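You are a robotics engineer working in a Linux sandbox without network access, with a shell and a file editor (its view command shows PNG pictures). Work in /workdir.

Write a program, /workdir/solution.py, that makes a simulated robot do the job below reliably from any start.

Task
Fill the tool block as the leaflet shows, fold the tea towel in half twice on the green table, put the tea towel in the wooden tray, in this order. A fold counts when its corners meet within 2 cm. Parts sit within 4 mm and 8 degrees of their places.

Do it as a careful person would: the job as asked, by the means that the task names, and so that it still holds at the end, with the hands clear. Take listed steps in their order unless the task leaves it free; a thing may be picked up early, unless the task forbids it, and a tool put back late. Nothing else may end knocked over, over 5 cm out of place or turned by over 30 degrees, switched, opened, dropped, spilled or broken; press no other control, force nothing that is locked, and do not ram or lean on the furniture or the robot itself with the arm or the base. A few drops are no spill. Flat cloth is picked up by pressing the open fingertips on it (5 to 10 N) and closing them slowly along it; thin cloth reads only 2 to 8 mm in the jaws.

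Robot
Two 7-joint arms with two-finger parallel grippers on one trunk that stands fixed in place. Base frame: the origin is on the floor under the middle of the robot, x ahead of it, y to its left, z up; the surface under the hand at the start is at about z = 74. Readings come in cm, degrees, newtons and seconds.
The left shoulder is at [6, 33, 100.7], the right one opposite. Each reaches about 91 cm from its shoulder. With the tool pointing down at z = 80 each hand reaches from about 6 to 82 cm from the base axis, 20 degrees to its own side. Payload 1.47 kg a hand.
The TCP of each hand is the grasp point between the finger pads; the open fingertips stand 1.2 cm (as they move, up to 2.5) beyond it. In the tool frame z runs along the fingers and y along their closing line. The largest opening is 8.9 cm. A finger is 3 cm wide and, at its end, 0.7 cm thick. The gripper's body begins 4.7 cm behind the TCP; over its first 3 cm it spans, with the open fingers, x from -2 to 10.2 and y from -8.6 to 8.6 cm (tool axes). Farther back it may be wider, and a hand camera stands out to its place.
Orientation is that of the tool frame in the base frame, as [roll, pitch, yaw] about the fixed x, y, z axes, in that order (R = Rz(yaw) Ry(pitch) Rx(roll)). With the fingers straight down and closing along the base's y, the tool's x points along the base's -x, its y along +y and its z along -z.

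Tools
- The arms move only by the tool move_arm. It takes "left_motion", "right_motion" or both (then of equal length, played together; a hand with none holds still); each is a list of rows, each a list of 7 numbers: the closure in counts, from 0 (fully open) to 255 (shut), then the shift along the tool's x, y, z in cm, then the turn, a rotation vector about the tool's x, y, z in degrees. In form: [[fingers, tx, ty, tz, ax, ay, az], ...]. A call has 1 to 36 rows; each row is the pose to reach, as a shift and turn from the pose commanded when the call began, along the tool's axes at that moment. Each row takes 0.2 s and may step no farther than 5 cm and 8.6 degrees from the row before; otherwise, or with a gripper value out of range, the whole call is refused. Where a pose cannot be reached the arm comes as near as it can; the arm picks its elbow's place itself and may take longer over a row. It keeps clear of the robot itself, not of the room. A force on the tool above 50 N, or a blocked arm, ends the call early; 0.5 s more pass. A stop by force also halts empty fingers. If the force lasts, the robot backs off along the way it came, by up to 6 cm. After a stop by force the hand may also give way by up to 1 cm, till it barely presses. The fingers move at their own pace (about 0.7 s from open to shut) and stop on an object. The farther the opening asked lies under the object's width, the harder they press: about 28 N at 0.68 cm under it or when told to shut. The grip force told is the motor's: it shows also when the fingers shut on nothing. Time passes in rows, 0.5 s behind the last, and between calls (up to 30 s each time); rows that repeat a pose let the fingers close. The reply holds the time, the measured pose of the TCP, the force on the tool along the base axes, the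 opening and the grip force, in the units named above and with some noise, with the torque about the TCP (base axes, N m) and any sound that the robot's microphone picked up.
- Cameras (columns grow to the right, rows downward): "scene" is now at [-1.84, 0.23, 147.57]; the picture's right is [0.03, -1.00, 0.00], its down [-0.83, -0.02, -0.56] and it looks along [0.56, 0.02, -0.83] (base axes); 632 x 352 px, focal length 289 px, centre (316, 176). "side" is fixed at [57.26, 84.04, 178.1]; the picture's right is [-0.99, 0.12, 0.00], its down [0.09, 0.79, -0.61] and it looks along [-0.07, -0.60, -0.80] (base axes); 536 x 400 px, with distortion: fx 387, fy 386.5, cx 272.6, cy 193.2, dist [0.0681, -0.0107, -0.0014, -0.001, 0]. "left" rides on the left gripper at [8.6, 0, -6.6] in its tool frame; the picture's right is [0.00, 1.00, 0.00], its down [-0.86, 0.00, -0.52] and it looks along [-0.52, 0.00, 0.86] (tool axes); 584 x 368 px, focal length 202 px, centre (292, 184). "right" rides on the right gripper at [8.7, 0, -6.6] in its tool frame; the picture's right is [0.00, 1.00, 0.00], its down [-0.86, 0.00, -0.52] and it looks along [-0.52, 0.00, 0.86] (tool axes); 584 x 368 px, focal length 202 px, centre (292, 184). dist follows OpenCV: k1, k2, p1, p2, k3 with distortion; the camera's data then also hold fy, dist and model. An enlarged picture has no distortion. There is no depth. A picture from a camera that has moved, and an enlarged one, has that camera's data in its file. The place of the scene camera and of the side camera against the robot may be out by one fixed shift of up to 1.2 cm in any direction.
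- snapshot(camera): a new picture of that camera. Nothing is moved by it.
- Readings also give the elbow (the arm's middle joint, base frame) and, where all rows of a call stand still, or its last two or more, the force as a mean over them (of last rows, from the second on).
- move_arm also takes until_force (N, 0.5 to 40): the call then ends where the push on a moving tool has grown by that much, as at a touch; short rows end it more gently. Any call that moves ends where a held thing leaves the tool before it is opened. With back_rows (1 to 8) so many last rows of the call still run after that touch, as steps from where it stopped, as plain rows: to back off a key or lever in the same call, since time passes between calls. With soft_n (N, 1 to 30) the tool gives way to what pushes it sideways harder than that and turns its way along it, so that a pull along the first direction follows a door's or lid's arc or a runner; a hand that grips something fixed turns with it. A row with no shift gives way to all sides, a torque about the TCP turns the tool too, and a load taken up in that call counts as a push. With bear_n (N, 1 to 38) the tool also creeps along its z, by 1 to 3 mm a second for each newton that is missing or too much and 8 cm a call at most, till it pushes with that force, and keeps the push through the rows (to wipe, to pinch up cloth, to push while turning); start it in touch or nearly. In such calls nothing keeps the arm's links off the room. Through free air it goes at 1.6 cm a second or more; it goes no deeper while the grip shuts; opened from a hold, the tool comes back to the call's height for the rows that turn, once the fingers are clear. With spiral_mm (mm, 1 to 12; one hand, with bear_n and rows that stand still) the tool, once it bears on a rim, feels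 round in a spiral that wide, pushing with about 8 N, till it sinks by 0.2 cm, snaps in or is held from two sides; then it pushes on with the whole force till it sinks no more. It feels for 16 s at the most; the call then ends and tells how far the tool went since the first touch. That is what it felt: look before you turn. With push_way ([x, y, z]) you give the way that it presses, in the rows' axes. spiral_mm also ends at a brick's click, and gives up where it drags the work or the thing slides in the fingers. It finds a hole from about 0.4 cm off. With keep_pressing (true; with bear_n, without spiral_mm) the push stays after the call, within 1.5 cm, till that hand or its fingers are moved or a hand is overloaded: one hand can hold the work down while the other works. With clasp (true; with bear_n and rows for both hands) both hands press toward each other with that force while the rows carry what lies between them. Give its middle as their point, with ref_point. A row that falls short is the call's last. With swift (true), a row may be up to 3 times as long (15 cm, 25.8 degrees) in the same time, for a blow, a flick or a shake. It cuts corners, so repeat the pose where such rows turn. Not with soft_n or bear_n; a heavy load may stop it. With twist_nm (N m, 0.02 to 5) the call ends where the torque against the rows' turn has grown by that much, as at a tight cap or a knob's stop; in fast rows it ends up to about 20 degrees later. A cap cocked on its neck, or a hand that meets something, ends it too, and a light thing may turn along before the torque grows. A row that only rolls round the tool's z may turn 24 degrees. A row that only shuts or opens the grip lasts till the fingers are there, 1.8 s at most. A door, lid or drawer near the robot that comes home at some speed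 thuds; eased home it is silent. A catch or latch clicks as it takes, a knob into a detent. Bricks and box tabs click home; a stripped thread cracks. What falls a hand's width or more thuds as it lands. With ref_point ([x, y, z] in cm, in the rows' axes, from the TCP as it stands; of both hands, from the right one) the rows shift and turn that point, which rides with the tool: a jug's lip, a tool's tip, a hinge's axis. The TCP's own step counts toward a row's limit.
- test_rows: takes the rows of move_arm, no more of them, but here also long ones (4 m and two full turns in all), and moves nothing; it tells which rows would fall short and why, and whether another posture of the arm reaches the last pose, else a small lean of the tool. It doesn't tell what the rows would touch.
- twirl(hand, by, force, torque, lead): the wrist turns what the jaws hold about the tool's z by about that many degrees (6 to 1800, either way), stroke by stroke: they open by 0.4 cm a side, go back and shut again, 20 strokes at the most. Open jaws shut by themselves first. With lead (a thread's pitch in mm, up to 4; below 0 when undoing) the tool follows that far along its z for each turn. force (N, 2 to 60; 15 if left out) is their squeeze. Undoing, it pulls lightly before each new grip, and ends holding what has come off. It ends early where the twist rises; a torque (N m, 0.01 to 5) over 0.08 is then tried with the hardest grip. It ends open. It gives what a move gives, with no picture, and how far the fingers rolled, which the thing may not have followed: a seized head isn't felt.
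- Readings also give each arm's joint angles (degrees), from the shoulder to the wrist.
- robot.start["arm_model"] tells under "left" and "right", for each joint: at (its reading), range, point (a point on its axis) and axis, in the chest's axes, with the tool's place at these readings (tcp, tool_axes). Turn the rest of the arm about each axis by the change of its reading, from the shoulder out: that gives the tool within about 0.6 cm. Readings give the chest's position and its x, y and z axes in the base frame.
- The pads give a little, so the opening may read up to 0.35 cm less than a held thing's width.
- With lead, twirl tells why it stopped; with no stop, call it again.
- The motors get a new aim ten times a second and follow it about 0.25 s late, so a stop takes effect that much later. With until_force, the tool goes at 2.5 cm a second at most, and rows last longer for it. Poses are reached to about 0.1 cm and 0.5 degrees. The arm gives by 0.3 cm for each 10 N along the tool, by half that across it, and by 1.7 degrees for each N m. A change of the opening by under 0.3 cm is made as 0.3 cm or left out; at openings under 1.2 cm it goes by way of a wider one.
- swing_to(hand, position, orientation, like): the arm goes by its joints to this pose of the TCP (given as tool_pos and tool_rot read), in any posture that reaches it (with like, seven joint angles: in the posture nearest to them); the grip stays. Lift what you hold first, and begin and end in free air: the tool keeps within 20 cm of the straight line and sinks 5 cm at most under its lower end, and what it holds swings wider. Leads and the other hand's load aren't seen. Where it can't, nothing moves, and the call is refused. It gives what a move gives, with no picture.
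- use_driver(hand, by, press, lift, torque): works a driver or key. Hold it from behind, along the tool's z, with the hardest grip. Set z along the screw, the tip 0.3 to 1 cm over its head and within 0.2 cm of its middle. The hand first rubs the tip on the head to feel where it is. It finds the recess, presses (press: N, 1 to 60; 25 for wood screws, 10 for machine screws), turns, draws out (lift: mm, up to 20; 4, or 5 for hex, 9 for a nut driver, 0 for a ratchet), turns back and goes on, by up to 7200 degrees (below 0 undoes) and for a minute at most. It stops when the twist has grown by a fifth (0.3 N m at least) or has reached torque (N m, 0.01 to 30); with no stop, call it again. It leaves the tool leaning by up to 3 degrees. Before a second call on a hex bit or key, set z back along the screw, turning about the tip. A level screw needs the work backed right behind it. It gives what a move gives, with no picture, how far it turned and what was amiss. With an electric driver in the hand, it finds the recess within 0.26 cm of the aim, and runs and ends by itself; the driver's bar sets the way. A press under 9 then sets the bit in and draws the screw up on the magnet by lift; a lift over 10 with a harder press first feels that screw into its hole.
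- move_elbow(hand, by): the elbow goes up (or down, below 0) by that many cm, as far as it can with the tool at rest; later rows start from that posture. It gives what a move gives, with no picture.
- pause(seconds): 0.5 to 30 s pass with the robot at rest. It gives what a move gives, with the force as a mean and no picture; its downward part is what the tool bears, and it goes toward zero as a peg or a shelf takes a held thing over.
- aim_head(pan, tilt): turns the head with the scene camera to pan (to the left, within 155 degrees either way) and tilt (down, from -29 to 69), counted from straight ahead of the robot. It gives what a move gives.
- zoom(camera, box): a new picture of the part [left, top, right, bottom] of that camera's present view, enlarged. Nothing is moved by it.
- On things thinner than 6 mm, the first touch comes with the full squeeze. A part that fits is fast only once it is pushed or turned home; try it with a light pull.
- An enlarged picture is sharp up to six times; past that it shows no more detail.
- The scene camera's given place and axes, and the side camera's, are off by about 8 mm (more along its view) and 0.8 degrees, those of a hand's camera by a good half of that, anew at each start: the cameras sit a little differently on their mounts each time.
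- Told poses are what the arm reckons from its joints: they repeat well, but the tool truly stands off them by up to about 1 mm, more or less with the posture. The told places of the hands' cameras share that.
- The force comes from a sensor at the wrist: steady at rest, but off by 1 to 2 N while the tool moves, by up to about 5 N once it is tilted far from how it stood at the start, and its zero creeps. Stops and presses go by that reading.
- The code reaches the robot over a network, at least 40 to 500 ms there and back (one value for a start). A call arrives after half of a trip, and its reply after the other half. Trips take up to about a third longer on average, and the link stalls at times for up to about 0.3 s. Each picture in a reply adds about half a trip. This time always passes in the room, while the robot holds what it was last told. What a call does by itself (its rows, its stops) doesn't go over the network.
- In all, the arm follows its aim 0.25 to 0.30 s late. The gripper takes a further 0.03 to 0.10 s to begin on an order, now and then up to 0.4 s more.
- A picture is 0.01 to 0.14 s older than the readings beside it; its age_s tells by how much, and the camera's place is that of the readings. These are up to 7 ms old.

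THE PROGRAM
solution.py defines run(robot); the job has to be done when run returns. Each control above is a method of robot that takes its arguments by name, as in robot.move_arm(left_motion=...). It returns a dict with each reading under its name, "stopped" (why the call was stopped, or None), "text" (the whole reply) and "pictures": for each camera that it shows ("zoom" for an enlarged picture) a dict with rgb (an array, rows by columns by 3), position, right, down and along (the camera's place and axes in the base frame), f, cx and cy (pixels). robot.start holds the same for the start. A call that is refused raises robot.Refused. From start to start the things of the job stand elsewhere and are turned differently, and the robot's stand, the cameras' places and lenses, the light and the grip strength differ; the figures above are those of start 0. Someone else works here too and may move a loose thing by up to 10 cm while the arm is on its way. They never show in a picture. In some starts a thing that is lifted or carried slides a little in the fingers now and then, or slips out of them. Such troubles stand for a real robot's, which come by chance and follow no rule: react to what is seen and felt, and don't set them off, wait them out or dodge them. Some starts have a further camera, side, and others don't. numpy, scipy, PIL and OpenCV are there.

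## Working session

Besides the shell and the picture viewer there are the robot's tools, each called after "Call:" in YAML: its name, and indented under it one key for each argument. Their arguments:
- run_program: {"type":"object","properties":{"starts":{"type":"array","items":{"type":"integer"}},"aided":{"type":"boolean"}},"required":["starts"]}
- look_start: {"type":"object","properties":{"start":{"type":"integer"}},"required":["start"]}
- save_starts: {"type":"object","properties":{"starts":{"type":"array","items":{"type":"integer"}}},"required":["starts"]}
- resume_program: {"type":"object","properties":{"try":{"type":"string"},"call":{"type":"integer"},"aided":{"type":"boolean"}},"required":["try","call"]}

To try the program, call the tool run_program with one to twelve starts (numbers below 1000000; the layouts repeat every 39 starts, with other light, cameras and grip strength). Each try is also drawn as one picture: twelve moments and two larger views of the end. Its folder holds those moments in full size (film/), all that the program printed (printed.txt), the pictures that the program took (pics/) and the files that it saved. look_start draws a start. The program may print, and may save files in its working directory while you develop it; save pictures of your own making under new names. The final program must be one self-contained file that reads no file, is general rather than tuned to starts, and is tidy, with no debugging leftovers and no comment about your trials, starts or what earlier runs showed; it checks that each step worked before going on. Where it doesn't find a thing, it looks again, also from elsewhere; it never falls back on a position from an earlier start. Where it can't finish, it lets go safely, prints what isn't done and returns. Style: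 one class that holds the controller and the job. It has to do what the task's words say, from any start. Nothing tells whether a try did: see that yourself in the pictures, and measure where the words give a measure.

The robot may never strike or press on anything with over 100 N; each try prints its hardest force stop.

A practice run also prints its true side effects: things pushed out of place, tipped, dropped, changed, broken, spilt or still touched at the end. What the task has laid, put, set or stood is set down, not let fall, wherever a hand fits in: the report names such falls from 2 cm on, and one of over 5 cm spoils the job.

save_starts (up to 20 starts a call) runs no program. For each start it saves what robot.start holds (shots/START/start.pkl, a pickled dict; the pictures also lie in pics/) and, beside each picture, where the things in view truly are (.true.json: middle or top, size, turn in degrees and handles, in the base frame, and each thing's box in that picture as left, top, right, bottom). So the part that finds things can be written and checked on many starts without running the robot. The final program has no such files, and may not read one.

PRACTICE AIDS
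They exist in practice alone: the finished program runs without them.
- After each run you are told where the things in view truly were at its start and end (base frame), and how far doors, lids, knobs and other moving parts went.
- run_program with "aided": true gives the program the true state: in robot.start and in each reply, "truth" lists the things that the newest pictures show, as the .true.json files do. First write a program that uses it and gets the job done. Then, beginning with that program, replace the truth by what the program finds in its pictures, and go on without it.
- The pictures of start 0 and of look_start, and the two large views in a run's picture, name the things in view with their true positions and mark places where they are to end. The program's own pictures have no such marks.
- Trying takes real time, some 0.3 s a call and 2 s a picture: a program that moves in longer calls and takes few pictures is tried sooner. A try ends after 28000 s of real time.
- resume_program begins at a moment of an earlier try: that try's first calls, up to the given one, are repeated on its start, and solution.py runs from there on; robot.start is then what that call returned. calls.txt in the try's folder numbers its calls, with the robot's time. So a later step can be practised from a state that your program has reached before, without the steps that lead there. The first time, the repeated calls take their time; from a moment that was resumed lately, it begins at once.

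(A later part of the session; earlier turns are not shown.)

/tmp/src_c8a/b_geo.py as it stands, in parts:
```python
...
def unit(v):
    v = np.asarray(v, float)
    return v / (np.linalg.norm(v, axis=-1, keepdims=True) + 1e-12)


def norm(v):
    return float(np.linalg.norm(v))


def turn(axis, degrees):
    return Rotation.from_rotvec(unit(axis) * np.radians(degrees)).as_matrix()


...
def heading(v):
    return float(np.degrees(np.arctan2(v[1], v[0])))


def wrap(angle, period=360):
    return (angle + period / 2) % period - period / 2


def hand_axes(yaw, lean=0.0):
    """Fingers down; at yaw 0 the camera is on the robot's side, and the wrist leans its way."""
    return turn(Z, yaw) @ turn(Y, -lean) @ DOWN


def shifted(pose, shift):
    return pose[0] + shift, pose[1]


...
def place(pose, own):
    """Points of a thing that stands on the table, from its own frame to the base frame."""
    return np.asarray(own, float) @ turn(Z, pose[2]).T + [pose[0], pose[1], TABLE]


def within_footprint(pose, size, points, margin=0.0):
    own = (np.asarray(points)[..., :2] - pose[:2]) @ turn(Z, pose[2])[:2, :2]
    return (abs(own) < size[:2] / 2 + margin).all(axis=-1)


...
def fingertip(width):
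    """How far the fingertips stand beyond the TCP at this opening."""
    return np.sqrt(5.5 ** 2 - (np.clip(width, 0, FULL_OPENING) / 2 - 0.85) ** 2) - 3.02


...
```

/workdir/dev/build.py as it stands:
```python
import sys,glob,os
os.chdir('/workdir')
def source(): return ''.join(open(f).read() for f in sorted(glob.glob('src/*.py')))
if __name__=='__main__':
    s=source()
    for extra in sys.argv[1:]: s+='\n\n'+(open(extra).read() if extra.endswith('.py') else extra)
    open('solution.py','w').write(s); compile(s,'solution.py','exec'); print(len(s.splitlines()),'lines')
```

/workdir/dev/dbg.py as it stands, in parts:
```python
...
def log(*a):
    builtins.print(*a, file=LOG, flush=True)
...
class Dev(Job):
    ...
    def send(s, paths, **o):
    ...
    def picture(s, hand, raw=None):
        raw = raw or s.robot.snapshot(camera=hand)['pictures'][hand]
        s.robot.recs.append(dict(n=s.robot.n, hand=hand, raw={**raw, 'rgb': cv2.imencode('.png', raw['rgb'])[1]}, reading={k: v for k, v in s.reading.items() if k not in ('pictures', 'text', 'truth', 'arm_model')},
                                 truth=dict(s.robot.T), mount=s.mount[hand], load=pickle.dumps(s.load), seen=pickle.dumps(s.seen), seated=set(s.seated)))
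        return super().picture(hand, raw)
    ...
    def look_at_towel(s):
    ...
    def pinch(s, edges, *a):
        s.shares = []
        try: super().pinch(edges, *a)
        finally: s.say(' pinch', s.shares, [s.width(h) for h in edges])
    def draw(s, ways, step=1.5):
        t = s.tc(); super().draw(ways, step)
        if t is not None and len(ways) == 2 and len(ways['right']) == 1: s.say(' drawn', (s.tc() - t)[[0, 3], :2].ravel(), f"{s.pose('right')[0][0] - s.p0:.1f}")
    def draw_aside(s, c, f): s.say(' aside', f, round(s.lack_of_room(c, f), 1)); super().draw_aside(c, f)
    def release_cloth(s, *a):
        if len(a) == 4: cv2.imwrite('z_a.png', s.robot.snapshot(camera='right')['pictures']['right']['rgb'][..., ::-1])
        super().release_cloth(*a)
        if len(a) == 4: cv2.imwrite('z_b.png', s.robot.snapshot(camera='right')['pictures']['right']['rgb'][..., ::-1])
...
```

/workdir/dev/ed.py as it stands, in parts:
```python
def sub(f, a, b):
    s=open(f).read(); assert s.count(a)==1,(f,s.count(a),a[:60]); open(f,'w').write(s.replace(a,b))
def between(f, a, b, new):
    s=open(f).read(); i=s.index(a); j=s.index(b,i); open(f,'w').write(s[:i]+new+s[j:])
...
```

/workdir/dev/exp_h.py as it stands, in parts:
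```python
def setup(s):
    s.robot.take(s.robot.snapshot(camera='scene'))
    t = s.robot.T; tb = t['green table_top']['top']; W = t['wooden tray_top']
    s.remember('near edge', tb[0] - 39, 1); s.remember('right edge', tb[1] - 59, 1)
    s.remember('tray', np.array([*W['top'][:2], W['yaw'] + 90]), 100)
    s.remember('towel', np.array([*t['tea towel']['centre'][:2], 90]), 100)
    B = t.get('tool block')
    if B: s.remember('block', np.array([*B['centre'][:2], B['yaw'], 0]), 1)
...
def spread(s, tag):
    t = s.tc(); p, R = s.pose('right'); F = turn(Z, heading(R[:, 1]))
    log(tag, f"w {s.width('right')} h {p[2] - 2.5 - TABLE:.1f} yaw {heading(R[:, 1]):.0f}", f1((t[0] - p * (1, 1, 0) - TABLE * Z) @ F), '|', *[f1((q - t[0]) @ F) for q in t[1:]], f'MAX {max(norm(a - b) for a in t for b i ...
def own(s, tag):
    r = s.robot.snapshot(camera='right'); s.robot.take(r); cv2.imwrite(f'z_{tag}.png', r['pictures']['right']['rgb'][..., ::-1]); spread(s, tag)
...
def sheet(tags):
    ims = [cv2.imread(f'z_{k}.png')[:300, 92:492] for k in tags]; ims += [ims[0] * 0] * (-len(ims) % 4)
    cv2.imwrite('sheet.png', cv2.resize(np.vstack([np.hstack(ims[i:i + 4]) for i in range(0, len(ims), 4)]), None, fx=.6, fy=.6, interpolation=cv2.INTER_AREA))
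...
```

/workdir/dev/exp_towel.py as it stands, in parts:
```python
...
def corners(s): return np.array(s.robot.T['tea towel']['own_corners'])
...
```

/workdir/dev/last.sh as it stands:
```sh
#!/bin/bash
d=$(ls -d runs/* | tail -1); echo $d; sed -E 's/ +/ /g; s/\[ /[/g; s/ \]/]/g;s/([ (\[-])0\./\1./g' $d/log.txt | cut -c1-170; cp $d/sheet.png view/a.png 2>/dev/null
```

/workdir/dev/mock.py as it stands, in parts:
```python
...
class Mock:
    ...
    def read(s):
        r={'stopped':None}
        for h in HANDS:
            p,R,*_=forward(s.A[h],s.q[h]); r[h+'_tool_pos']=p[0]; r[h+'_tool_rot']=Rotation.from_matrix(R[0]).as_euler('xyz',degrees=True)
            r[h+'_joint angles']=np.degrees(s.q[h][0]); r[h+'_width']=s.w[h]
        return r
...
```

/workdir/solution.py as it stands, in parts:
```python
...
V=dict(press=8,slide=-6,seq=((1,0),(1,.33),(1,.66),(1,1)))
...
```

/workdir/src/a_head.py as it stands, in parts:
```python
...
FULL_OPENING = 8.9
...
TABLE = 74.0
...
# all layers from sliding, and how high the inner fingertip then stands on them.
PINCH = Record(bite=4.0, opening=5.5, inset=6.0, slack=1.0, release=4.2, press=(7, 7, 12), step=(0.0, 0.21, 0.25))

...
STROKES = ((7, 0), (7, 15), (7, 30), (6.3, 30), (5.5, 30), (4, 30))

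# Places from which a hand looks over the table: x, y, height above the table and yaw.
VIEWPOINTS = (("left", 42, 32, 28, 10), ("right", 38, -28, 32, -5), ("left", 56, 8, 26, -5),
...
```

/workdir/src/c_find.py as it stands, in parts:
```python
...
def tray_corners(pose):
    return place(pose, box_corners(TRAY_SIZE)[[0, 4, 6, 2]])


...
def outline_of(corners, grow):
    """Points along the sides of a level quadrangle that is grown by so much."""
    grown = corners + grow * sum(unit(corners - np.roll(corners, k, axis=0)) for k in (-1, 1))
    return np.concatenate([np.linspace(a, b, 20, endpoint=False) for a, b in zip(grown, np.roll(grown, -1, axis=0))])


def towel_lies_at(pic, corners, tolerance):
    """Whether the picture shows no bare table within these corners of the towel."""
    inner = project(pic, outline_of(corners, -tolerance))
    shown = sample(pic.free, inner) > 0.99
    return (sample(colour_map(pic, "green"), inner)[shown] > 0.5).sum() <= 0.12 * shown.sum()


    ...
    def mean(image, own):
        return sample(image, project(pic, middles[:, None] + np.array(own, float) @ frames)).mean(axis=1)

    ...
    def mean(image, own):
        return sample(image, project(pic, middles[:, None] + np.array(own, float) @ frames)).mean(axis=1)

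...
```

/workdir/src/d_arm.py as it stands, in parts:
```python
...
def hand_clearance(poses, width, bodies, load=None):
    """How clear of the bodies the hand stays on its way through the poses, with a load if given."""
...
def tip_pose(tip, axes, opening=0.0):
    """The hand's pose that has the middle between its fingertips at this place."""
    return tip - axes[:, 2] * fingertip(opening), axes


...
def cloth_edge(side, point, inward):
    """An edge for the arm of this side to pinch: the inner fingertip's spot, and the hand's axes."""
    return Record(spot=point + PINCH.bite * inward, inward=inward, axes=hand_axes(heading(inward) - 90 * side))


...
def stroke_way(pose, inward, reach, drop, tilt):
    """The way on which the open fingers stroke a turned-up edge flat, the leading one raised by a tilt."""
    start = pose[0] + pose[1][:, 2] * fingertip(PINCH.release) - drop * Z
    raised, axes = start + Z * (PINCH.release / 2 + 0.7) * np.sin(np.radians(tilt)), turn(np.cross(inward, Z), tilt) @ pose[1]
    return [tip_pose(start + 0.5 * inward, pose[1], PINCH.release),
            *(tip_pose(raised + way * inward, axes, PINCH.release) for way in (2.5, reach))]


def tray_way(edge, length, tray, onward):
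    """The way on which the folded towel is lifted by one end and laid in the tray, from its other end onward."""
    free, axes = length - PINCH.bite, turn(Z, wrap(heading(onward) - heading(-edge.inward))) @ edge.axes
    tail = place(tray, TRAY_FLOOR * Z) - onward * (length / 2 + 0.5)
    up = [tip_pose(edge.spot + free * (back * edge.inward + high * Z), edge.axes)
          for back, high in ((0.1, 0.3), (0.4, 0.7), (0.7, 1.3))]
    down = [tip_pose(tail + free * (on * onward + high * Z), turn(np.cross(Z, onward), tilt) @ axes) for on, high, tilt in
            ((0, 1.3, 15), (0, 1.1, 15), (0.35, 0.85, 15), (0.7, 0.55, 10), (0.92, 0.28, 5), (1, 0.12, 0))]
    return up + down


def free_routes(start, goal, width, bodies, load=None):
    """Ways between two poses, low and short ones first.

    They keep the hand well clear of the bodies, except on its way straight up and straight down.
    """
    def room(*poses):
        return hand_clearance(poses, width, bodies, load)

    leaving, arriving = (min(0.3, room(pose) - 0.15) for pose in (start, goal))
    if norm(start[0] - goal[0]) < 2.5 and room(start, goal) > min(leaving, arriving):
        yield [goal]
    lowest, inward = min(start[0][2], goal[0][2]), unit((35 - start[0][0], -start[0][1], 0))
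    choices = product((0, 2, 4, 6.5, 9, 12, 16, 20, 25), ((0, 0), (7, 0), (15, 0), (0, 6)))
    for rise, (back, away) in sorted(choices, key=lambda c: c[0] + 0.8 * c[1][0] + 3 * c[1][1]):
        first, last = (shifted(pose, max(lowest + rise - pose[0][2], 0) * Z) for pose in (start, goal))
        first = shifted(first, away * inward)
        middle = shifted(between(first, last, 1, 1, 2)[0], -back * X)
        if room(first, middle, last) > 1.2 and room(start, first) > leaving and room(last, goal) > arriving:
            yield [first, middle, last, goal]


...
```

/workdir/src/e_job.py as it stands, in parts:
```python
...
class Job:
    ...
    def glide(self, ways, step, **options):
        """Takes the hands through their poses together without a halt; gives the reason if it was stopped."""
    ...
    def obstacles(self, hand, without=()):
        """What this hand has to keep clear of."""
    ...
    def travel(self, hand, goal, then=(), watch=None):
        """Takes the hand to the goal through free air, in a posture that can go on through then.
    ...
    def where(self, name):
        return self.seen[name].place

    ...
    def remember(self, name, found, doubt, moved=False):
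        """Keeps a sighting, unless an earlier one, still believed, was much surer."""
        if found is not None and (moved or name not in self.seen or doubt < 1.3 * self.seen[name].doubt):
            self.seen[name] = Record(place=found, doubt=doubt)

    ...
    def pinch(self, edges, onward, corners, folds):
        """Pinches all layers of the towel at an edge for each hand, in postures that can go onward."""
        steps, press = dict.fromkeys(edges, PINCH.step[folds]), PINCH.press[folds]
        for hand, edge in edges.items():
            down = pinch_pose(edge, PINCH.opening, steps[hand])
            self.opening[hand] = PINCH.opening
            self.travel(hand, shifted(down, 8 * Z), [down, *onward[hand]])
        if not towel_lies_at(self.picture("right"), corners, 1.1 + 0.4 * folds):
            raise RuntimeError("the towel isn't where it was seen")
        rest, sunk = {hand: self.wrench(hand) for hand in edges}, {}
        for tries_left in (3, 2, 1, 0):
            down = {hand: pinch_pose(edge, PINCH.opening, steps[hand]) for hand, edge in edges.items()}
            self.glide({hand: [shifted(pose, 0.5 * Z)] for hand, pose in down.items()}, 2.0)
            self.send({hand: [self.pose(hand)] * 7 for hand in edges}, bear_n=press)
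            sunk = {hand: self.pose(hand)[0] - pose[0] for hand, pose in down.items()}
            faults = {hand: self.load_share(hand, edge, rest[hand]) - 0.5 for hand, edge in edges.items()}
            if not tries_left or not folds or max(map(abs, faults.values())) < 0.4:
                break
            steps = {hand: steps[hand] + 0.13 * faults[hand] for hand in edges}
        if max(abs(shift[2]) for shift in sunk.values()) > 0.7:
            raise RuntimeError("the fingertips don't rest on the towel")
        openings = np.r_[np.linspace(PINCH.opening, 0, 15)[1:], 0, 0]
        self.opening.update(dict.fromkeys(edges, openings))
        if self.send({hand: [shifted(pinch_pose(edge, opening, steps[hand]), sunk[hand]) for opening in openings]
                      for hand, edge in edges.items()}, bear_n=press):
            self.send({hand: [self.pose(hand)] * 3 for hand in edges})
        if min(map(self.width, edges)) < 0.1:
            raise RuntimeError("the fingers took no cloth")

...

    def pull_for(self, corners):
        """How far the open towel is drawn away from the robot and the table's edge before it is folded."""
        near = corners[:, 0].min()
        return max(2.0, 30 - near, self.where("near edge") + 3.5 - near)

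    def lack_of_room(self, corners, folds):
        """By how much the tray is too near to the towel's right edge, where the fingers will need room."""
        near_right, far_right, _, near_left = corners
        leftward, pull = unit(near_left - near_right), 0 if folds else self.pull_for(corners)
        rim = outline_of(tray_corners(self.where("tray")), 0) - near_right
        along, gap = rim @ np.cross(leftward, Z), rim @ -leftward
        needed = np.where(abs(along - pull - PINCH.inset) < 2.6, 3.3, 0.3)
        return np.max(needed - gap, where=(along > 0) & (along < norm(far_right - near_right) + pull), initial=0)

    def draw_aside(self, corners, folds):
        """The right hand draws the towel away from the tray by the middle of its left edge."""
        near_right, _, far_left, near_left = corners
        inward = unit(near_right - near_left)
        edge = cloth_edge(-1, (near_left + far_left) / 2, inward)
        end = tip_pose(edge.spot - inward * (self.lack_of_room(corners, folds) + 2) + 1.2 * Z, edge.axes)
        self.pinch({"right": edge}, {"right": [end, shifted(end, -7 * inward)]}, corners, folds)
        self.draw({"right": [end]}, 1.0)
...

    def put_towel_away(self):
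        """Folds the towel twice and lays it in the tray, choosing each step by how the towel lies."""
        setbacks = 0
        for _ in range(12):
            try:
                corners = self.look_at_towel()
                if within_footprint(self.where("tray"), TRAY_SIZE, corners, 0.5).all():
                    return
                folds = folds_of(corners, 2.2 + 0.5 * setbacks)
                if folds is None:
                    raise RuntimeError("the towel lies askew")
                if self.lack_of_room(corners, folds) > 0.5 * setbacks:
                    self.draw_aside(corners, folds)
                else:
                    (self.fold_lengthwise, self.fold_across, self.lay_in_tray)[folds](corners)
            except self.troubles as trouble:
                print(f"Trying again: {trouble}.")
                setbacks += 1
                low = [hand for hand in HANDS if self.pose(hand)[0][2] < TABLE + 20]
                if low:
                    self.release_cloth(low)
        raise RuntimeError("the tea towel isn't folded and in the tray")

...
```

View /workdir/view/a.png

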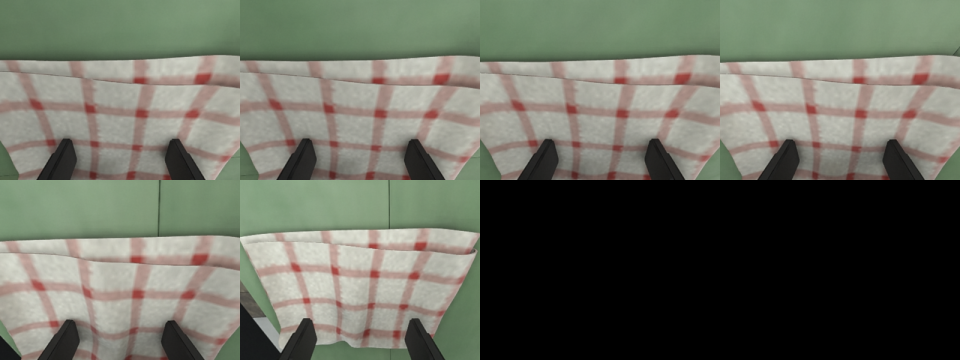

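```bash
cd /workdir; cat dev/mock2.py | head -60; python - <<'E'
import json,glob,numpy as np,cv2
tiles=[]
for k in range(39):
    T={}
    for f in glob.glob(f'shots/{k}/pics/*.true.json'):
        j=json.load(open(f)); j=j if isinstance(j,list) else j.get('things',j)
        for t in j: T[t['name']+('_top' if 'top' in t else '')]=t
    im=np.full((90*1,140,3),255,np.uint8); S=1
    im=cv2.resize(im,None,fx=1.4,fy=1.4); S=1.4
    P=lambda p:(int((60-p[1])*S),int((105-p[0])*S))
    def rect(c,yaw,a,b,col):
        R=np.array([[np.cos(np.radians(yaw)),-np.sin(np.radians(yaw))],[np.sin(np.radians(yaw)),np.cos(np.radians(yaw))]])
        cv2.polylines(im,[np.array([P(np.array(c[:2])+R@(i*a/2,j*b/2)) for i,j in((1,1),(1,-1),(-1,-1),(-1,1))])],True,col)
    tb=T['green table_top']['top']; rect(tb,0,78,118,(0,150,0))
    W=T['wooden tray_top']; rect(W['top'],W['yaw']+90,26,20,(0,100,200))
    y=(W['yaw']+90+90)%180-90; n=np.array([-np.sin(np.radians(y)),np.cos(np.radians(y))])
    rect(np.array(W['top'][:2])+n*21.5,y,20.6,14.6,(255,0,255))
    B=T['tool block']; rect(B['centre'],B['yaw'],24,9.2,(0,0,0))
    L=T.get('tool block leaflet')
    if L: rect(L['centre'],L['yaw'],42,19.3,(120,120,120))
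    cv2.polylines(im,[np.array([P(p) for p in T['tea towel']['own_corners']])],True,(0,0,255))
    cv2.putText(im,str(k),(2,12),0,.4,(0,0,0)); tiles.append(im)
tiles.append(tiles[0]*0)
cv2.imwrite('view/a.png',np.vstack([np.hstack(tiles[i:i+5]) for i in range(0,40,5)]))
E
```

```text
# kinematic check of the towel phase
import sys; sys.path.insert(0,'dev')
import mock; from mock import *
mock.towel_lies_at=lambda *a: True
mock.find_towel=lambda *a: (None,0)
mock.towel_corners=lambda *a: CUR[0]
CUR=[None]; import os; V=os.environ.get('V')
class K(J):
    def note_tray(s,*a): pass
    def wrench(s,h): return np.zeros((2,3))
    def load_share(s,*a): return -.35
    def width(s,h): return max(s.reading[h+'_width'],.3)
    def send(s,paths,**k):
        r=super().send(paths)
        B=s.obstacles('right',['other arm','tray'])[1:]
        for h,p in paths.items():
            if norm(s.pose(h)[0]-p[-1][0])>.3: s.log.append(f'SHORT{h[0]}')
            s.near=min(s.near,min(norm((q[0]-s.arms[h].points[0])[:2]) for q in p))
            s.clear=min(s.clear,clearance(link_points(s.arms[h],s.joints(h)),B,20)-7); s.hclear=min(s.hclear,hand_clearance(p[::3]+p[-1:],s.width(h),B))
            if V:
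                L=link_points(s.arms[h],s.joints(h)); c=[clearance(L,[b],20)-7 for b in B]; hc=[hand_clearance(p,s.width(h),[b]) for b in B]
                if min(c)<1 or min(hc)<1: builtins.print('   ',s.log[-1:],h,s.pose(h)[0],round(heading(s.pose(h)[1]@Y)-90),'link',np.argmin(c),round(min(c),1),B[np.argmin(c)].centre,'hand',round(min(hc),1),B[np.argmin(hc)].centre)
        return r
    near=clear=hclear=99
    def fold_lengthwise(s,c):
        super().fold_lengthwise(c); u=unit(c[0]-c[1]); near=c[[0,3],0].min(); pull=max(2,30-near,s.where('near edge')+3.5-near)-.9
        c=c-pull*u; c[1]=c[0]-14.4*u; c[2]=c[3]-14.4*u; CUR[0]=c; s.log.append(f'f1 {s.robot.low:.0f}'); s.robot.low=99
    def draw_aside(s,c,f):
        d=s.lack_of_room(c,f); super().draw_aside(c,f); CUR[0]=c+(d+1)*unit(c[3]-c[0]); s.log.append(f'aside{f} {d:.1f}')
    def tray_plans(s,c):
        for p in super().tray_plans(c): s.log.append(f'yaw{heading(p.edge.axes@Y)-90:.0f}>{p.onward[0]:.0f}'); yield p
    def fold_across(s,c):
        super().fold_across(c); u=unit(c[0]-c[3]); c=c.copy(); c[2]=c[1]-20*u; c[3]=c[0]-20*u; CUR[0]=c; s.log.append(f'f2 {s.robot.low:.0f}'); s.robot.low=99
    def lay_in_tray(s,c):
        super().lay_in_tray(c); t=s.where('tray').copy(); t[2]=wrap(t[2],180); CUR[0]=place(t,[(-10,-7,0),(10,-7,0),(10,7,0),(-10,7,0)]); s.log.append(f'tr {s.robot.low:.0f}')
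mock.J=K
for i in map(int,sys.argv[1:]):
    j=setup(i); j.seated=set(KIND); [j.seen.pop(c,None) for c in KIND]
    CUR[0]=np.array(T[i]['tea towel']['own_corners'])*(1,1,0)+TABLE*Z
    msgs=[]; mock.print=lambda m: msgs.append(m[14:60])
    try: j.put_towel_away(); ok='ok'
    except RuntimeError as e: ok='FAIL'
    print(i,ok,*j.log[:8],'sw',j.robot.swings,f'near {j.near:.0f} clear {j.clear:.1f} {j.hclear:.1f}',set(msgs) or '',flush=True)
```

View /workdir/view/a.png

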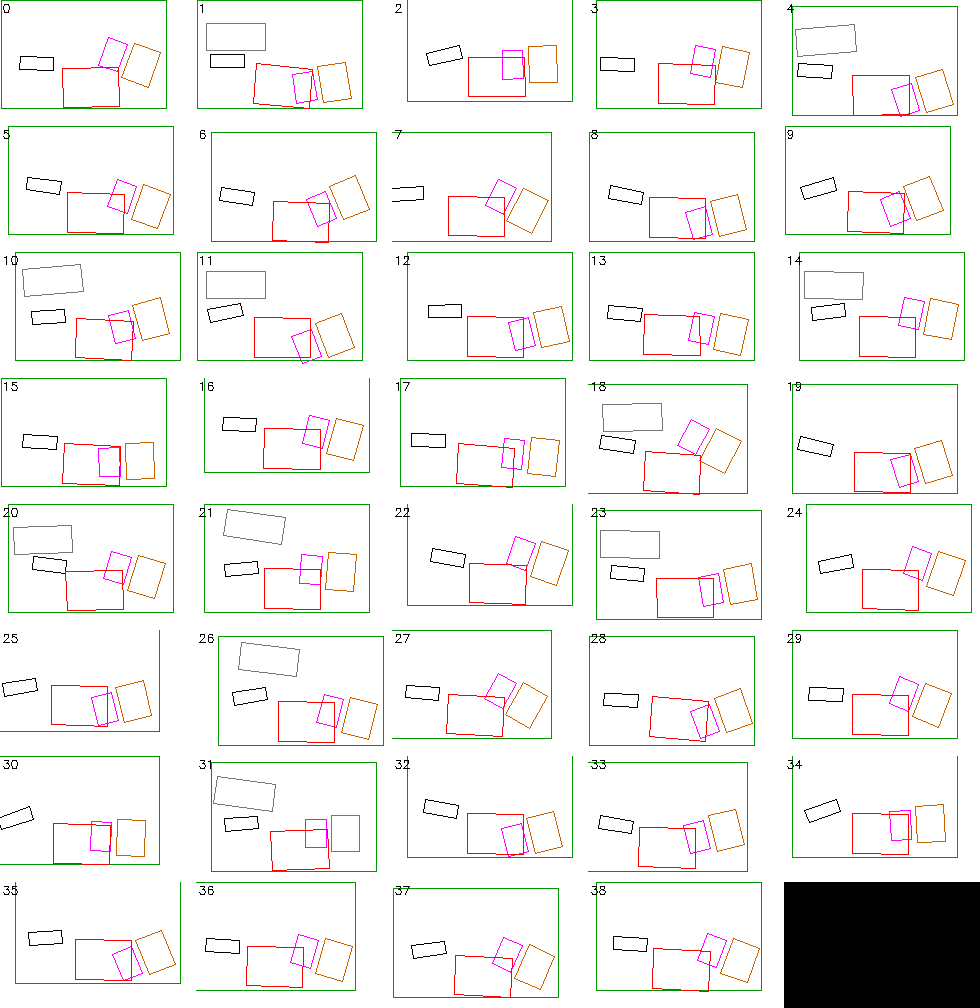

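```bash
cd /workdir; cp -r src /tmp/src_c9a; cat dev/ed.py; sed -n 126,200p src/c_find.py; sed -n 40,60p src/b_geo.py; sed -n 270,362p src/e_job.py
```

```text
def sub(f, a, b):
    s=open(f).read(); assert s.count(a)==1,(f,s.count(a),a[:60]); open(f,'w').write(s.replace(a,b))
def between(f, a, b, new):
    s=open(f).read(); i=s.index(a); j=s.index(b,i); open(f,'w').write(s[:i]+new+s[j:])
A,B,C,D,E,G,M='src/a_head.py','src/b_geo.py','src/c_find.py','src/d_arm.py','src/e_job.py','dev/dbg.py','dev/mock.py'
def tray_corners(pose):
    return place(pose, box_corners(TRAY_SIZE)[[0, 4, 6, 2]])


def fit_tray(pic, pose, reach):
    """The tray's pose within reach of the given one, from what shows of its rim, and its score."""
    corners = tray_corners((0, 0, 0)) - TABLE * Z
    inner, outer = ([outline_of(corners, grow)[1::2] + up * Z for up in (0, TRAY_SIZE[2])] for grow in (-0.5, 0.5))
    stages = ((reach, reach, 2 * reach), (1, 1, 4), 1.5), ((1, 1, 4), (0.2, 0.2, 1), 1.0)
    return match_rim(pic, "wood", inner, outer, pose, stages)


def towel_points(pic, allowed, height=0.1):
    """The cells of GRID that the towel covers, known by its pale ground and red stripes."""
    stripes = top_view(pic, colour_map(pic, "stripe") * pic.free, height)
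    cloth = (top_view(pic, colour_map(pic, "paper") * pic.free, height) + stripes > 0.5) & allowed(GRID)
    cloth = ndimage.binary_opening(ndimage.binary_fill_holes(ndimage.binary_closing(cloth)), iterations=7)
    for points in blobs(cloth, 150):
        cells = tuple(np.round((points - GRID[0, 0]) / CELL).astype(int).T)
        if 0.06 < stripes[cells].mean() < 0.7:
            return points
    return None


def find_towel(pic, allowed):
    """The pose of the open towel, and how far what is seen of it falls short of its size."""
    points = towel_points(pic, allowed)
    if points is None:
        return None, 0
    pose, *size = bounding_box(points)
    return pose, 1 + abs(size - TOWEL_SIZE).sum()


def towel_corners(pic, allowed, height):
    """The corners of the towel's outline (near right, far right, far left, near left), if all of it shows."""
    points = towel_points(pic, allowed, height)
    if points is None:
        return None
    pose = bounding_box(points)[0]
    pose[2] = wrap(pose[2], 90)
    own = (points - pose[:2]) @ turn(Z, pose[2])[:2, :2]
    half, corners = abs(own).max(axis=0), []
    for signs in ((-1, -1), (1, -1), (1, 1), (-1, 1)):
        out = own * signs
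        corner = half
        for _ in range(3):
            beside = [abs(out[:, 1 - k] - corner[1 - k] + 2.2) < 0.6 for k in range(2)]
            if not all(map(np.any, beside)):
                return None
            corner = np.array([out[beside[k], k].max() for k in range(2)])
        corners.append(np.r_[corner * signs, 0])
    corners = place(pose, corners)
    return corners if (sample(pic.free, project(pic, outline_of(corners, 0.8))) > 0.99).mean() > 0.93 else None


def outline_of(corners, grow):
    """Points along the sides of a level quadrangle that is grown by so much."""
    grown = corners + grow * sum(unit(corners - np.roll(corners, k, axis=0)) for k in (-1, 1))
    return np.concatenate([np.linspace(a, b, 20, endpoint=False) for a, b in zip(grown, np.roll(grown, -1, axis=0))])


def towel_lies_at(pic, corners, tolerance):
    """Whether the picture shows no bare table within these corners of the towel."""
    inner = project(pic, outline_of(corners, -tolerance))
    shown = sample(pic.free, inner) > 0.99
    return (sample(colour_map(pic, "green"), inner)[shown] > 0.5).sum() <= 0.12 * shown.sum()


def folds_of(corners, tolerance):
    """How often a towel with this outline is folded; None if its corners don't meet."""
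    sides = np.linalg.norm(corners - np.roll(corners, -1, axis=0), axis=1)
    misses = abs(np.roll(sides, int(sides[0] < sides[1])) - np.tile(FOLDED_SIZES, 2)).max(axis=1)
    return int(misses.argmin()) if misses.min() < tolerance else None


def between(a, b, step, degrees, count=None):
    """Poses on the straight way from a (left out) to b."""
    spin = turn_between(a[1], b[1])
    count = count or int(max(norm(b[0] - a[0]) / step, np.degrees(norm(spin)) / degrees)) + 1
    return [(a[0] + (b[0] - a[0]) * t, cv2.Rodrigues(spin * t)[0] @ a[1])
            for t in np.arange(1, count + 1) / count]


def place(pose, own):
    """Points of a thing that stands on the table, from its own frame to the base frame."""
    return np.asarray(own, float) @ turn(Z, pose[2]).T + [pose[0], pose[1], TABLE]


def within_footprint(pose, size, points, margin=0.0):
    own = (np.asarray(points)[..., :2] - pose[:2]) @ turn(Z, pose[2])[:2, :2]
    return (abs(own) < size[:2] / 2 + margin).all(axis=-1)


def box_corners(size):
    return np.array(list(product((-0.5, 0.5), (-0.5, 0.5), (0, 1)))) * size

    def where(self, name):
        return self.seen[name].place

    def seat(self, colour):
        """Where the part's foot stands when it is home in its hole."""
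        return place(self.where("block"), HOLES[colour] - KIND[colour].hole_depth * Z)

    def remember(self, name, found, doubt, moved=False):
        """Keeps a sighting, unless an earlier one, still believed, was much surer."""
        if found is not None and (moved or name not in self.seen or doubt < 1.3 * self.seen[name].doubt):
            self.seen[name] = Record(place=found, doubt=doubt)

    def lose(self, name, spot):
        """Notes that a thing has to be looked for, first from around this spot."""
        if name in self.seen:
            self.seen[name].doubt = np.inf
        hand = "left" if spot[1] > -8 else "right"
        outward = heading(spot - self.arms[hand].points[0])
        for back, height, aside in ((3, 21, 0), (3, 17, 55), (3, 17, -55), (14, 20, 0), (-9, 20, 0), (4, 19, 160)):
            x, y = spot[:2] - back * turn(Z, outward)[:2, 0]
            self.leads.append((hand, x, y, height, outward + aside * self.arms[hand].side))

    def without_parts(self, pic, hand):
        """The picture with the seated parts and the hand's load marked as not free."""
        clouds = [part_points(colour, self.seat(colour), Z) for colour in self.seated]
        if self.load[hand]:
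            (position, axes), load = self.pose(hand), self.load[hand]
            clouds.append(position + part_points(load.colour, load.foot, load.axis) @ axes.T)
        return covered(pic, clouds, 0.1)

    def note_block(self, pic, hand):
        """Finds the block where it was, else anywhere in the picture; tells whether it did."""
        pose, moved = None, False
        if "block" in self.seen:
            pose = fit_block(self.without_parts(pic, hand), self.where("block"))
        if pose is None:
            pose = search_block(pic, partial(self.before_leaflet, pic))
            pose = None if pose is None else fit_block(pic, pose)
            moved = pose is not None and "block" in self.seen and norm((pose - self.where("block"))[:2]) > 2
        if pose is None:
            return False
        self.remember("block", pose, max(norm(place(pose, Z) - pic.origin), 28), moved)
        return True

    def before_leaflet(self, pic, points):
        """Which points on the table the leaflet doesn't hide in this picture."""
        points = np.asarray(points)[..., :2]
        if "leaflet" not in self.seen or not points.size:
            return np.ones(points.shape[:-1], bool)
        pose = self.where("leaflet")
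        hidden = silhouette(pic, place(pose, leaflet_points()), 0.5).astype(np.float32)
        pixels = project(pic, np.concatenate([points, np.full_like(points[..., :1], TABLE + 2)], axis=-1))
        return (sample(hidden, pixels) < 0.5) | ((points - pose[:2]) @ turn(Z, pose[2])[:2, 0] < -LEAFLET_SIZE[0] / 2)

    def open_table(self, points, margin=0.5, things=("block", "tray", "leaflet", "towel")):
        """Which points lie on the table, clear of these things."""
        points = np.asarray(points)
        good = np.ones(points.shape[:-1], bool)
        for axis, name in enumerate(("near edge", "right edge")):
            if name in self.seen:
                good &= abs(points[..., axis] - self.where(name) - TABLE_SIZE[axis] / 2) < TABLE_SIZE[axis] / 2 - margin + 2
        sizes = {"block": BLOCK_SIZE, "tray": TRAY_SIZE, "leaflet": LEAFLET_SIZE, "towel": TOWEL_SIZE}
        for name in self.seen.keys() & things:
            good &= ~within_footprint(self.where(name)[:3], sizes[name], points, margin)
        return good

    def note_edges(self, pic, doubt):
        """Notes the table's edges; green that begins well inside a known edge begins behind something."""
        for name, edge in zip(("near edge", "right edge"), find_table(pic)):
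            if edge is not None and (name not in self.seen or edge < self.where(name) + self.seen[name].doubt):
                self.remember(name, edge, doubt)

    def note_furniture(self, pic, hand):
        self.note_edges(pic, 0.3)
        if "near edge" in self.seen:
            pose, score = find_leaflet(pic, self.where("near edge"))
            self.remember("leaflet", pose, 1.5 / max(score, 0.01) ** 3, score > 0.65)
        self.note_block(pic, hand)
        self.note_tray(pic)
        self.remember("towel", *find_towel(pic, lambda points: self.before_leaflet(pic, points)
                                           & self.open_table(points, 0, ("block", "leaflet"))))

    def note_tray(self, pic):
        """Finds the tray where it was, or else where it has been moved to."""
        rough = search_tray(pic, self.where("block") if "block" in self.seen else None)
        pose, score = fit_tray(pic, self.where("tray"), 0) if "tray" in self.seen else (None, 0)
        moved = False
        if rough is not None or pose is not None:
            other, other_score = fit_tray(pic, pose, 12) if rough is None else fit_tray(pic, rough, 2)
            if other_score > max(1.3 * score + 0.06, 0.22):
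                pose, score, moved = other, other_score, True
        if score > 0.22:
            self.remember("tray", pose, norm(place(pose, Z) - pic.origin) / score, moved)
```

```bash
cd /workdir; python - <<'E'
exec(open('dev/ed.py').read())
sub(A,'press=(7, 7, 12), step=(0.0, 0.21, 0.25))','press=(7, 7, 20), step=(0.0, 0.21, 0.33))')
between(D,'def tray_way','def free_routes','''def closed_edge(corners):
    """The ends of the twice folded towel's closed long edge, which faces away from the robot or to its right."""
    sides = np.roll(corners, -1, axis=0) - corners
    first = np.argmax((sides @ (X + Y) > 0) * np.linalg.norm(sides, axis=1))
    return corners[first], corners[first] + sides[first]


def tray_way(edge, corners, tray):
    """The way on which the folded towel is drawn by its closed edge over the rim and into the tray."""
    onward = turn(Z, wrap(tray[2], 180)) @ -Y
    spin = turn(Z, heading(onward) - heading(-edge.inward))
    end = place(tray, (0, 0, 0)) + spin @ (edge.spot - corners.mean(axis=0)) + 0.7 * onward
    return [tip_pose(edge.spot + (end - edge.spot) * share + up * Z, spin @ edge.axes) for share, up in CROSSING]


''')
sub(A,'# Places from which a hand looks','''# The way over the tray's rim: shares of its length, and heights above the table.
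CROSSING = ((0.1, 3.5), (0.25, 6), (0.65, 6), (0.9, 4.5), (1, 2.5))

# Places from which a hand looks''')
between(E,'    def release_cloth','    def pull_for','''    def release_cloth(self, hands, inward=None, drop=0.0):
        """Opens the fingers slowly, strokes the turned-up edge flat along inward, and lifts the hands."""
        self.opening.update(dict.fromkeys(hands, np.linspace(1.5, PINCH.release, 5)))
        self.send({hand: [self.pose(hand)] * 5 for hand in hands})
        if inward is not None:
            bodies = self.obstacles("right", ["other arm"])[1:]
            for reach, tilt in STROKES:
                ways = {hand: stroke_way(self.pose(hand), inward, reach, drop, tilt) for hand in hands}
                if all(hand_clearance(way, PINCH.release, bodies) > -0.3 for way in ways.values()):
                    break
            self.glide(ways, 0.7)
        self.lift_off(hands)

    def lift_off(self, hands):
        for _ in range(3):
            ways = {hand: [shifted(self.pose(hand), max(TABLE + 12 - self.pose(hand)[0][2], 1) * Z)] for hand in hands}
            if not self.glide(ways, 3.0):
                return

    def slide_towel(self, poses, corners, folds):
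        """The right hand presses its open fingertips on the towel and slides it through these poses on the table."""
        self.opening["right"] = opening = FULL_OPENING - 0.5
        way = [tip_pose(place(pose, PINCH.step[folds] * Z), hand_axes(pose[2] - 90), opening) for pose in poses]
        self.travel("right", shifted(way[0], 8 * Z), way)
        self.check_towel(corners, folds)
        self.glide({"right": [shifted(way[0], 0.7 * Z)]}, 2.0)
        self.send({"right": [self.pose("right")] * 7}, bear_n=8, keep_pressing=True)
        sunk = self.pose("right")[0] - way[0][0]
        if abs(sunk[2]) > 0.7:
            raise RuntimeError("the fingertips don't rest on the towel")
        self.glide({"right": [shifted(pose, sunk) for pose in way[1:]]}, 1.2, bear_n=8, keep_pressing=True)
        self.lift_off(["right"])

''')
sub(E,'''        if not towel_lies_at(self.picture("right"), corners, 1.1 + 0.4 * folds):
            raise RuntimeError("the towel isn't where it was seen")
        rest''','''        self.check_towel(corners, folds)
        rest''')
sub(E,'''    def load_share(''','''    def check_towel(self, corners, folds):
        if not towel_lies_at(self.picture("right"), corners, 1.1 + 0.4 * folds):
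            raise RuntimeError("the towel isn't where it was seen")

    def load_share(''')
between(E,'    def lack_of_room','    def fold_lengthwise','''    def lack_of_room(self, corners, folds):
        """By how much the tray is in the way of the towel's right edge, once that is drawn off the table's edge."""
        near_right, far_right, _, near_left = corners
        leftward, pull = unit(near_left - near_right), 0 if folds else self.pull_for(corners)
        rim = outline_of(tray_corners(self.where("tray")), 0) - near_right
        along, gap = rim @ np.cross(leftward, Z), rim @ -leftward
        return np.max(0.8 - gap, where=(along > 0) & (along < norm(far_right - near_right) + pull), initial=0)

    def draw_aside(self, corners, folds):
        """Slides the towel away from the tray by its left end."""
        near_right, _, far_left, near_left = corners
        leftward = unit(near_left - near_right)
        spots = [(near_left + far_left) / 2 + way * leftward for way in (-3, self.lack_of_room(corners, folds) - 2)]
        self.slide_towel([(*spot[:2], heading(leftward) - 90) for spot in spots], corners, folds)

''')
between(E,'    def tray_plans','    def put_towel_away','''    def berth(self):
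        """The pose for the folded towel beside the tray's left rim, with its closed edge toward it."""
        x, y, yaw = self.where("tray")
        pose = np.array([x, y, wrap(yaw, 180)])
        near = place(pose, [(-10.3, side, 0) for side in (14.5, 29)])[:, 0].min()
        return np.r_[place(pose, (max(self.where("near edge") - near, 0), 21.5, 0))[:2], pose[2]]

    def bring_to_tray(self, corners, pose):
        """Slides the folded towel from its pose to its berth, turning it where it has room for that."""
        berth = self.berth()
        leftward = turn(Z, berth[2]) @ Y * (1, 1, 0)
        clear = pose + leftward * max((berth - pose) @ leftward + 3.5, 0)
        self.slide_towel([pose, clear, berth + 3.5 * leftward, berth], corners, 2)
        self.remember("towel", berth, 1, True)

    def lay_in_tray(self, corners):
        """The right hand draws the folded towel by its closed edge into the tray, once it lies ready for that."""
        first, last = closed_edge(corners)
        pose = np.r_[corners.mean(axis=0)[:2], heading(last - first)]
        if not within_footprint(self.berth(), np.array([5, 3]), pose) or abs(pose[2] - self.berth()[2]) > 8:
            return self.bring_to_tray(corners, pose)
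        edge = cloth_edge(1, first + AT * (last - first), np.cross(Z, unit(last - first)))
        way = tray_way(edge, corners, self.where("tray"))
        self.pinch({"right": edge}, {"right": way}, corners, 2)
        self.draw({"right": way})
        self.release_cloth(["right"])
        self.remember("towel", self.where("tray"), 1, True)

''')
sub(E,"if self.lack_of_room(corners, folds) > 0.5 * setbacks:","if folds < 2 and self.lack_of_room(corners, folds) > 0.5 + 0.5 * setbacks:")
sub(A,"CROSSING = ","AT = 0.47\nCROSSING = ")
between(G,"    def release_cloth","    def fold_lengthwise","")
E
cat > dev/exp_p.py <<'E'
def MAIN(s):
    setup(s); c = s.look_at_towel(); spread(s, 'start'); s.lay_in_tray(c); spread(s, 'slid'); log(s.robot.n)
E
python dev/build.py dev/dbg.py dev/exp_h.py dev/exp_p.py dev/resume.py
```

```text
2235 lines
```

Call:
resume_program:
  try: "031_start7801"
  call: 37
  aided: true

```text
start 7801: the program ran to its end; ended at 108 s after 11 calls; force stops 0; side effects: none; picture: runs/043_start7801/film.png
truly, at the start (base frame, cm): tool block middle [61.5, 37.5, 76.0], turned -90.0 degrees; little spade middle [40.7, 29.3, 74.7], turned 171.0 degrees; little rake middle [31.8, 28.1, 74.7], turned 173.0 degrees; little tamper middle [45.3, 33.1, 74.7], turned -180.0 degrees; little brush middle [36.1, 31.4, 74.7], turned -180.0 degrees; little dibber middle [50.0, 26.7, 74.7], turned 167.0 degrees; gravel vial middle [78.3, -8.0, 77.0], turned -59.0 degrees; sand vial middle [63.2, -1.7, 77.0], turned -170.0 degrees; charcoal vial middle [73.3, -16.1, 77.0], turned 92.0 degrees; chalk vial middle [69.7, 6.3, 77.0], turned 8.0 degrees; bark vial middle [69.9, -1.0, 77.0], turned 100.0 degrees; tea towel middle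 [43.7, -1.8, 74.1], its own corners [[27.3, -21.0, 74.1], [55.3, -23.5, 74.1], [59.4, 16.6, 74.1], [31.4, 19.1, 74.1]], 100% lying open; green table top [66.5, 0.0, 74.0], turned 90.0 degrees; wooden tray top [46.1, -38.9, 74.5], turned 99.0 degrees
truly, at the end (base frame, cm): tool block middle [61.5, 37.5, 76.0], turned -90.0 degrees; little spade middle [40.7, 29.3, 74.7], turned 171.0 degrees; little rake middle [31.8, 28.1, 74.7], turned 173.0 degrees; little tamper middle [45.3, 33.1, 74.7], turned -180.0 degrees; little brush middle [36.1, 31.4, 74.7], turned -180.0 degrees; little dibber middle [50.0, 26.7, 74.7], turned 167.0 degrees; gravel vial middle [78.3, -8.0, 77.0], turned -59.0 degrees; sand vial middle [63.2, -1.7, 77.0], turned -170.0 degrees; charcoal vial middle [73.3, -16.1, 77.0], turned 92.0 degrees; chalk vial middle [69.7, 6.3, 77.0], turned 8.0 degrees; bark vial middle [69.9, -1.0, 77.0], turned 100.0 degrees; tea towel middle [43.5, -16.2, 74.5], its own corners [[32.9, -11.3, 74.1], [33.1, -11.5, 74.3], [32.5, -10.9, 74.4], [33.5, -11.2, 75.2]], 28% lying open; green table top [66.5, 0.0, 74.0], turned 90.0 degrees; wooden tray top [46.1, -38.9, 74.5], turned 99.0 degrees; wooden tray middle [46.1, -38.9, 75.4], turned -81.0 degrees; folded yellow t-shirt middle [51.5, 76.8, 77.1], turned -89.0 degrees
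```

```bash
cd /workdir; dev/last.sh; tail -4 $(ls -d runs/* | tail -1)/calls.txt | cut -c1-150
```

```text
runs/043_start7801
[3 p2 t96] towel folds 2 sides [14.7 20.7 14.7 20.7] miss [.3 .2 .2] [-.4 -.2 .3] [.2 .5 1.2] MAX 1.32 tray err [.8 .2 -1.] off [3.6 -27.7]
start w .0 h 24.5 yaw 90 (-8.8 3.8 .1) | (.2 -.3 .2) (-.2 .4 .3) (.5 -.2 1.2) MAX 1.32
 [9] stopped: stopped in row 3 (right hand): the held thing left the tool; the commanded pose is now the measured one
slid w 8.4 h 9.5 yaw 8 (-10.1 7.6 .1) | (.2 -.2 .2) (-.3 .5 .3) (.6 .0 1.1) MAX 1.32
10
[10 p3 t108] END real 47 cpu 1
45 101.8 s move_arm
46 105.8 s move_arm
47 106.9 s move_arm
48 108.1 s move_arm
```

```bash
cd /workdir; cat > dev/exp_x.py <<'E'
def MAIN(s):
    global CROSSING
    PINCH.press = (7, 7, V.get('press', 20)); PINCH.step = (0, .21, V.get('step', .33)); PINCH.bite = V.get('bite', 4); PINCH.opening = PINCH.bite + 1.5
    CROSSING = V.get('way', CROSSING)
    setup(s); c = s.look_at_towel(); first, last = closed_edge(c)
    edge = cloth_edge(1, first + V.get('at', .47) * (last - first), np.cross(Z, unit(last - first)))
    way = tray_way(edge, c, s.where('tray'))
    way = [tip_pose(p + R[:, 2] * fingertip(0), turn(np.cross(edge.inward, Z), t) @ R) for (p, R), t in zip(way, V.get('tilt', [0] * 20))]
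    s.pinch({'right': edge}, {'right': way}, c, 2); own(s, 'pinch'); tags = []
    for k, pose in enumerate(way if V.get('halt', 1) else ()):
        s.draw({'right': [pose]}, V.get('v', 1.5)); own(s, f'{k}'); tags.append(k)
    if not tags: s.draw({'right': way}, V.get('v', 1.5)); own(s, 'in'); tags = ['in']
    s.release_cloth(['right']); own(s, 'end'); sheet(['pinch', *tags, 'end'])
E
cat > dev/x.sh <<'E'
#!/bin/bash
python dev/build.py dev/dbg.py dev/exp_h.py dev/exp_x.py "V=dict($1)" dev/resume.py >/dev/null
E
chmod +x dev/x.sh; dev/x.sh "way=((.1,3.5),(.25,6),(.45,6),(.6,6),(.75,6),(.9,4.5),(1,2.5))"
```

```text
(no output)
```

Call:
resume_program:
  try: "043_start7801"
  call: 48
  aided: true

```text
start 7801: the program ran to its end; ended at 147 s after 31 calls; force stops 0; side effects: none; picture: runs/044_start7801/film.png
truly, at the start (base frame, cm): tool block middle [61.5, 37.5, 76.0], turned -90.0 degrees; little spade middle [40.7, 29.3, 74.7], turned 171.0 degrees; little rake middle [31.8, 28.1, 74.7], turned 173.0 degrees; little tamper middle [45.3, 33.1, 74.7], turned -180.0 degrees; little brush middle [36.1, 31.4, 74.7], turned -180.0 degrees; little dibber middle [50.0, 26.7, 74.7], turned 167.0 degrees; gravel vial middle [78.3, -8.0, 77.0], turned -59.0 degrees; sand vial middle [63.2, -1.7, 77.0], turned -170.0 degrees; charcoal vial middle [73.3, -16.1, 77.0], turned 92.0 degrees; chalk vial middle [69.7, 6.3, 77.0], turned 8.0 degrees; bark vial middle [69.9, -1.0, 77.0], turned 100.0 degrees; tea towel middle [43.7, -1.8, 74.1], its own corners [[27.3, -21.0, 74.1], [55.3, -23.5, 74.1], [59.4, 16.6, 74.1], [31.4, 19.1, 74.1]], 100% lying open; green table top [66.5, 0.0, 74.0], turned 90.0 degrees; wooden tray top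 [46.1, -38.9, 74.5], turned 99.0 degrees
truly, at the end (base frame, cm): tool block middle [61.5, 37.5, 76.0], turned -90.0 degrees; little spade middle [40.7, 29.3, 74.7], turned 171.0 degrees; little rake middle [31.8, 28.1, 74.7], turned 173.0 degrees; little tamper middle [45.3, 33.1, 74.7], turned -180.0 degrees; little brush middle [36.1, 31.4, 74.7], turned -180.0 degrees; little dibber middle [50.0, 26.7, 74.7], turned 167.0 degrees; gravel vial middle [78.3, -8.0, 77.0], turned -59.0 degrees; sand vial middle [63.2, -1.7, 77.0], turned -170.0 degrees; charcoal vial middle [73.3, -16.1, 77.0], turned 92.0 degrees; chalk vial middle [69.7, 6.3, 77.0], turned 8.0 degrees; bark vial middle [69.9, -1.0, 77.0], turned 100.0 degrees; tea towel middle [45.9, -38.6, 75.0], its own corners [[35.3, -33.3, 74.6], [35.6, -33.7, 74.8], [35.0, -33.8, 74.9], [35.9, -33.5, 75.6]], 27% lying open; green table top [66.5, 0.0, 74.0], turned 90.0 degrees; wooden tray top [46.1, -38.9, 74.5], turned 99.0 degrees; wooden tray middle [46.1, -38.9, 75.4], turned -81.0 degrees; folded yellow t-shirt middle [51.5, 76.8, 77.1], turned -89.0 degrees
```

```bash
cd /workdir; dev/last.sh
```

```text
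runs/044_start7801
[4 p2 t114] towel folds 2 sides [20.6 14.5 21. 14.3] miss [.2 -.2 .2] [-.4 .4 .3] [.6 .1 1.1] MAX 1.32 tray err [.6 .2 -1.] off [-1. -22.8]
[6 p2 t123] swing right [2. 2. . . -2. -2. 1.]
[11 p3 t133] pinch [.23] [1.27]
pinch w 1.27 h .2 yaw 99 (10.1 10.3 .1) | (-.2 -.3 .2) (.4 .2 .4) (.3 -.8 1.0) MAX 1.28
0 w 1.15 h 2.6 yaw 98 (10.2 9.5 .1) | (-.3 -.2 .2) (.3 .3 .3) (.2 -.6 .9) MAX 1.12
1 w 1.15 h 5.9 yaw 98 (8.1 9.7 .1) | (-.2 -.3 .2) (.3 .2 .3) (.2 -.7 .5) MAX .92
2 w 1.15 h 5.9 yaw 98 (7.9 9.9 .1) | (-.2 -.3 .2) (.2 .2 .3) (.2 -.6 .5) MAX .84
3 w 1.15 h 5.9 yaw 98 (8.9 9.8 .1) | (-.2 -.3 .2) (.3 .3 .3) (.3 -.5 .5) MAX .83
4 w 1.15 h 5.9 yaw 98 (9.7 10.1 2.5) | (-.4 -.4 .5) (-.3 .2 .7) (-.3 -.7 1.3) MAX 1.49
5 w 1.15 h 4.4 yaw 98 (9.8 9.8 .6) | (-.5 -.3 .2) (-.4 .4 .5) (-.2 -.6 .9) MAX 1.09
6 w 1.15 h 2.4 yaw 98 (10.7 9.9 .6) | (-.3 -.3 .2) (-.4 .4 .6) (-.2 -.6 1.0) MAX 1.17
end w 4.15 h 9.5 yaw 98 (10.8 9.9 .6) | (-.4 -.2 .2) (-.5 .4 .3) (-.3 -.6 1.0) MAX 1.18
[29 p12 t147] END real 148 cpu 2
```

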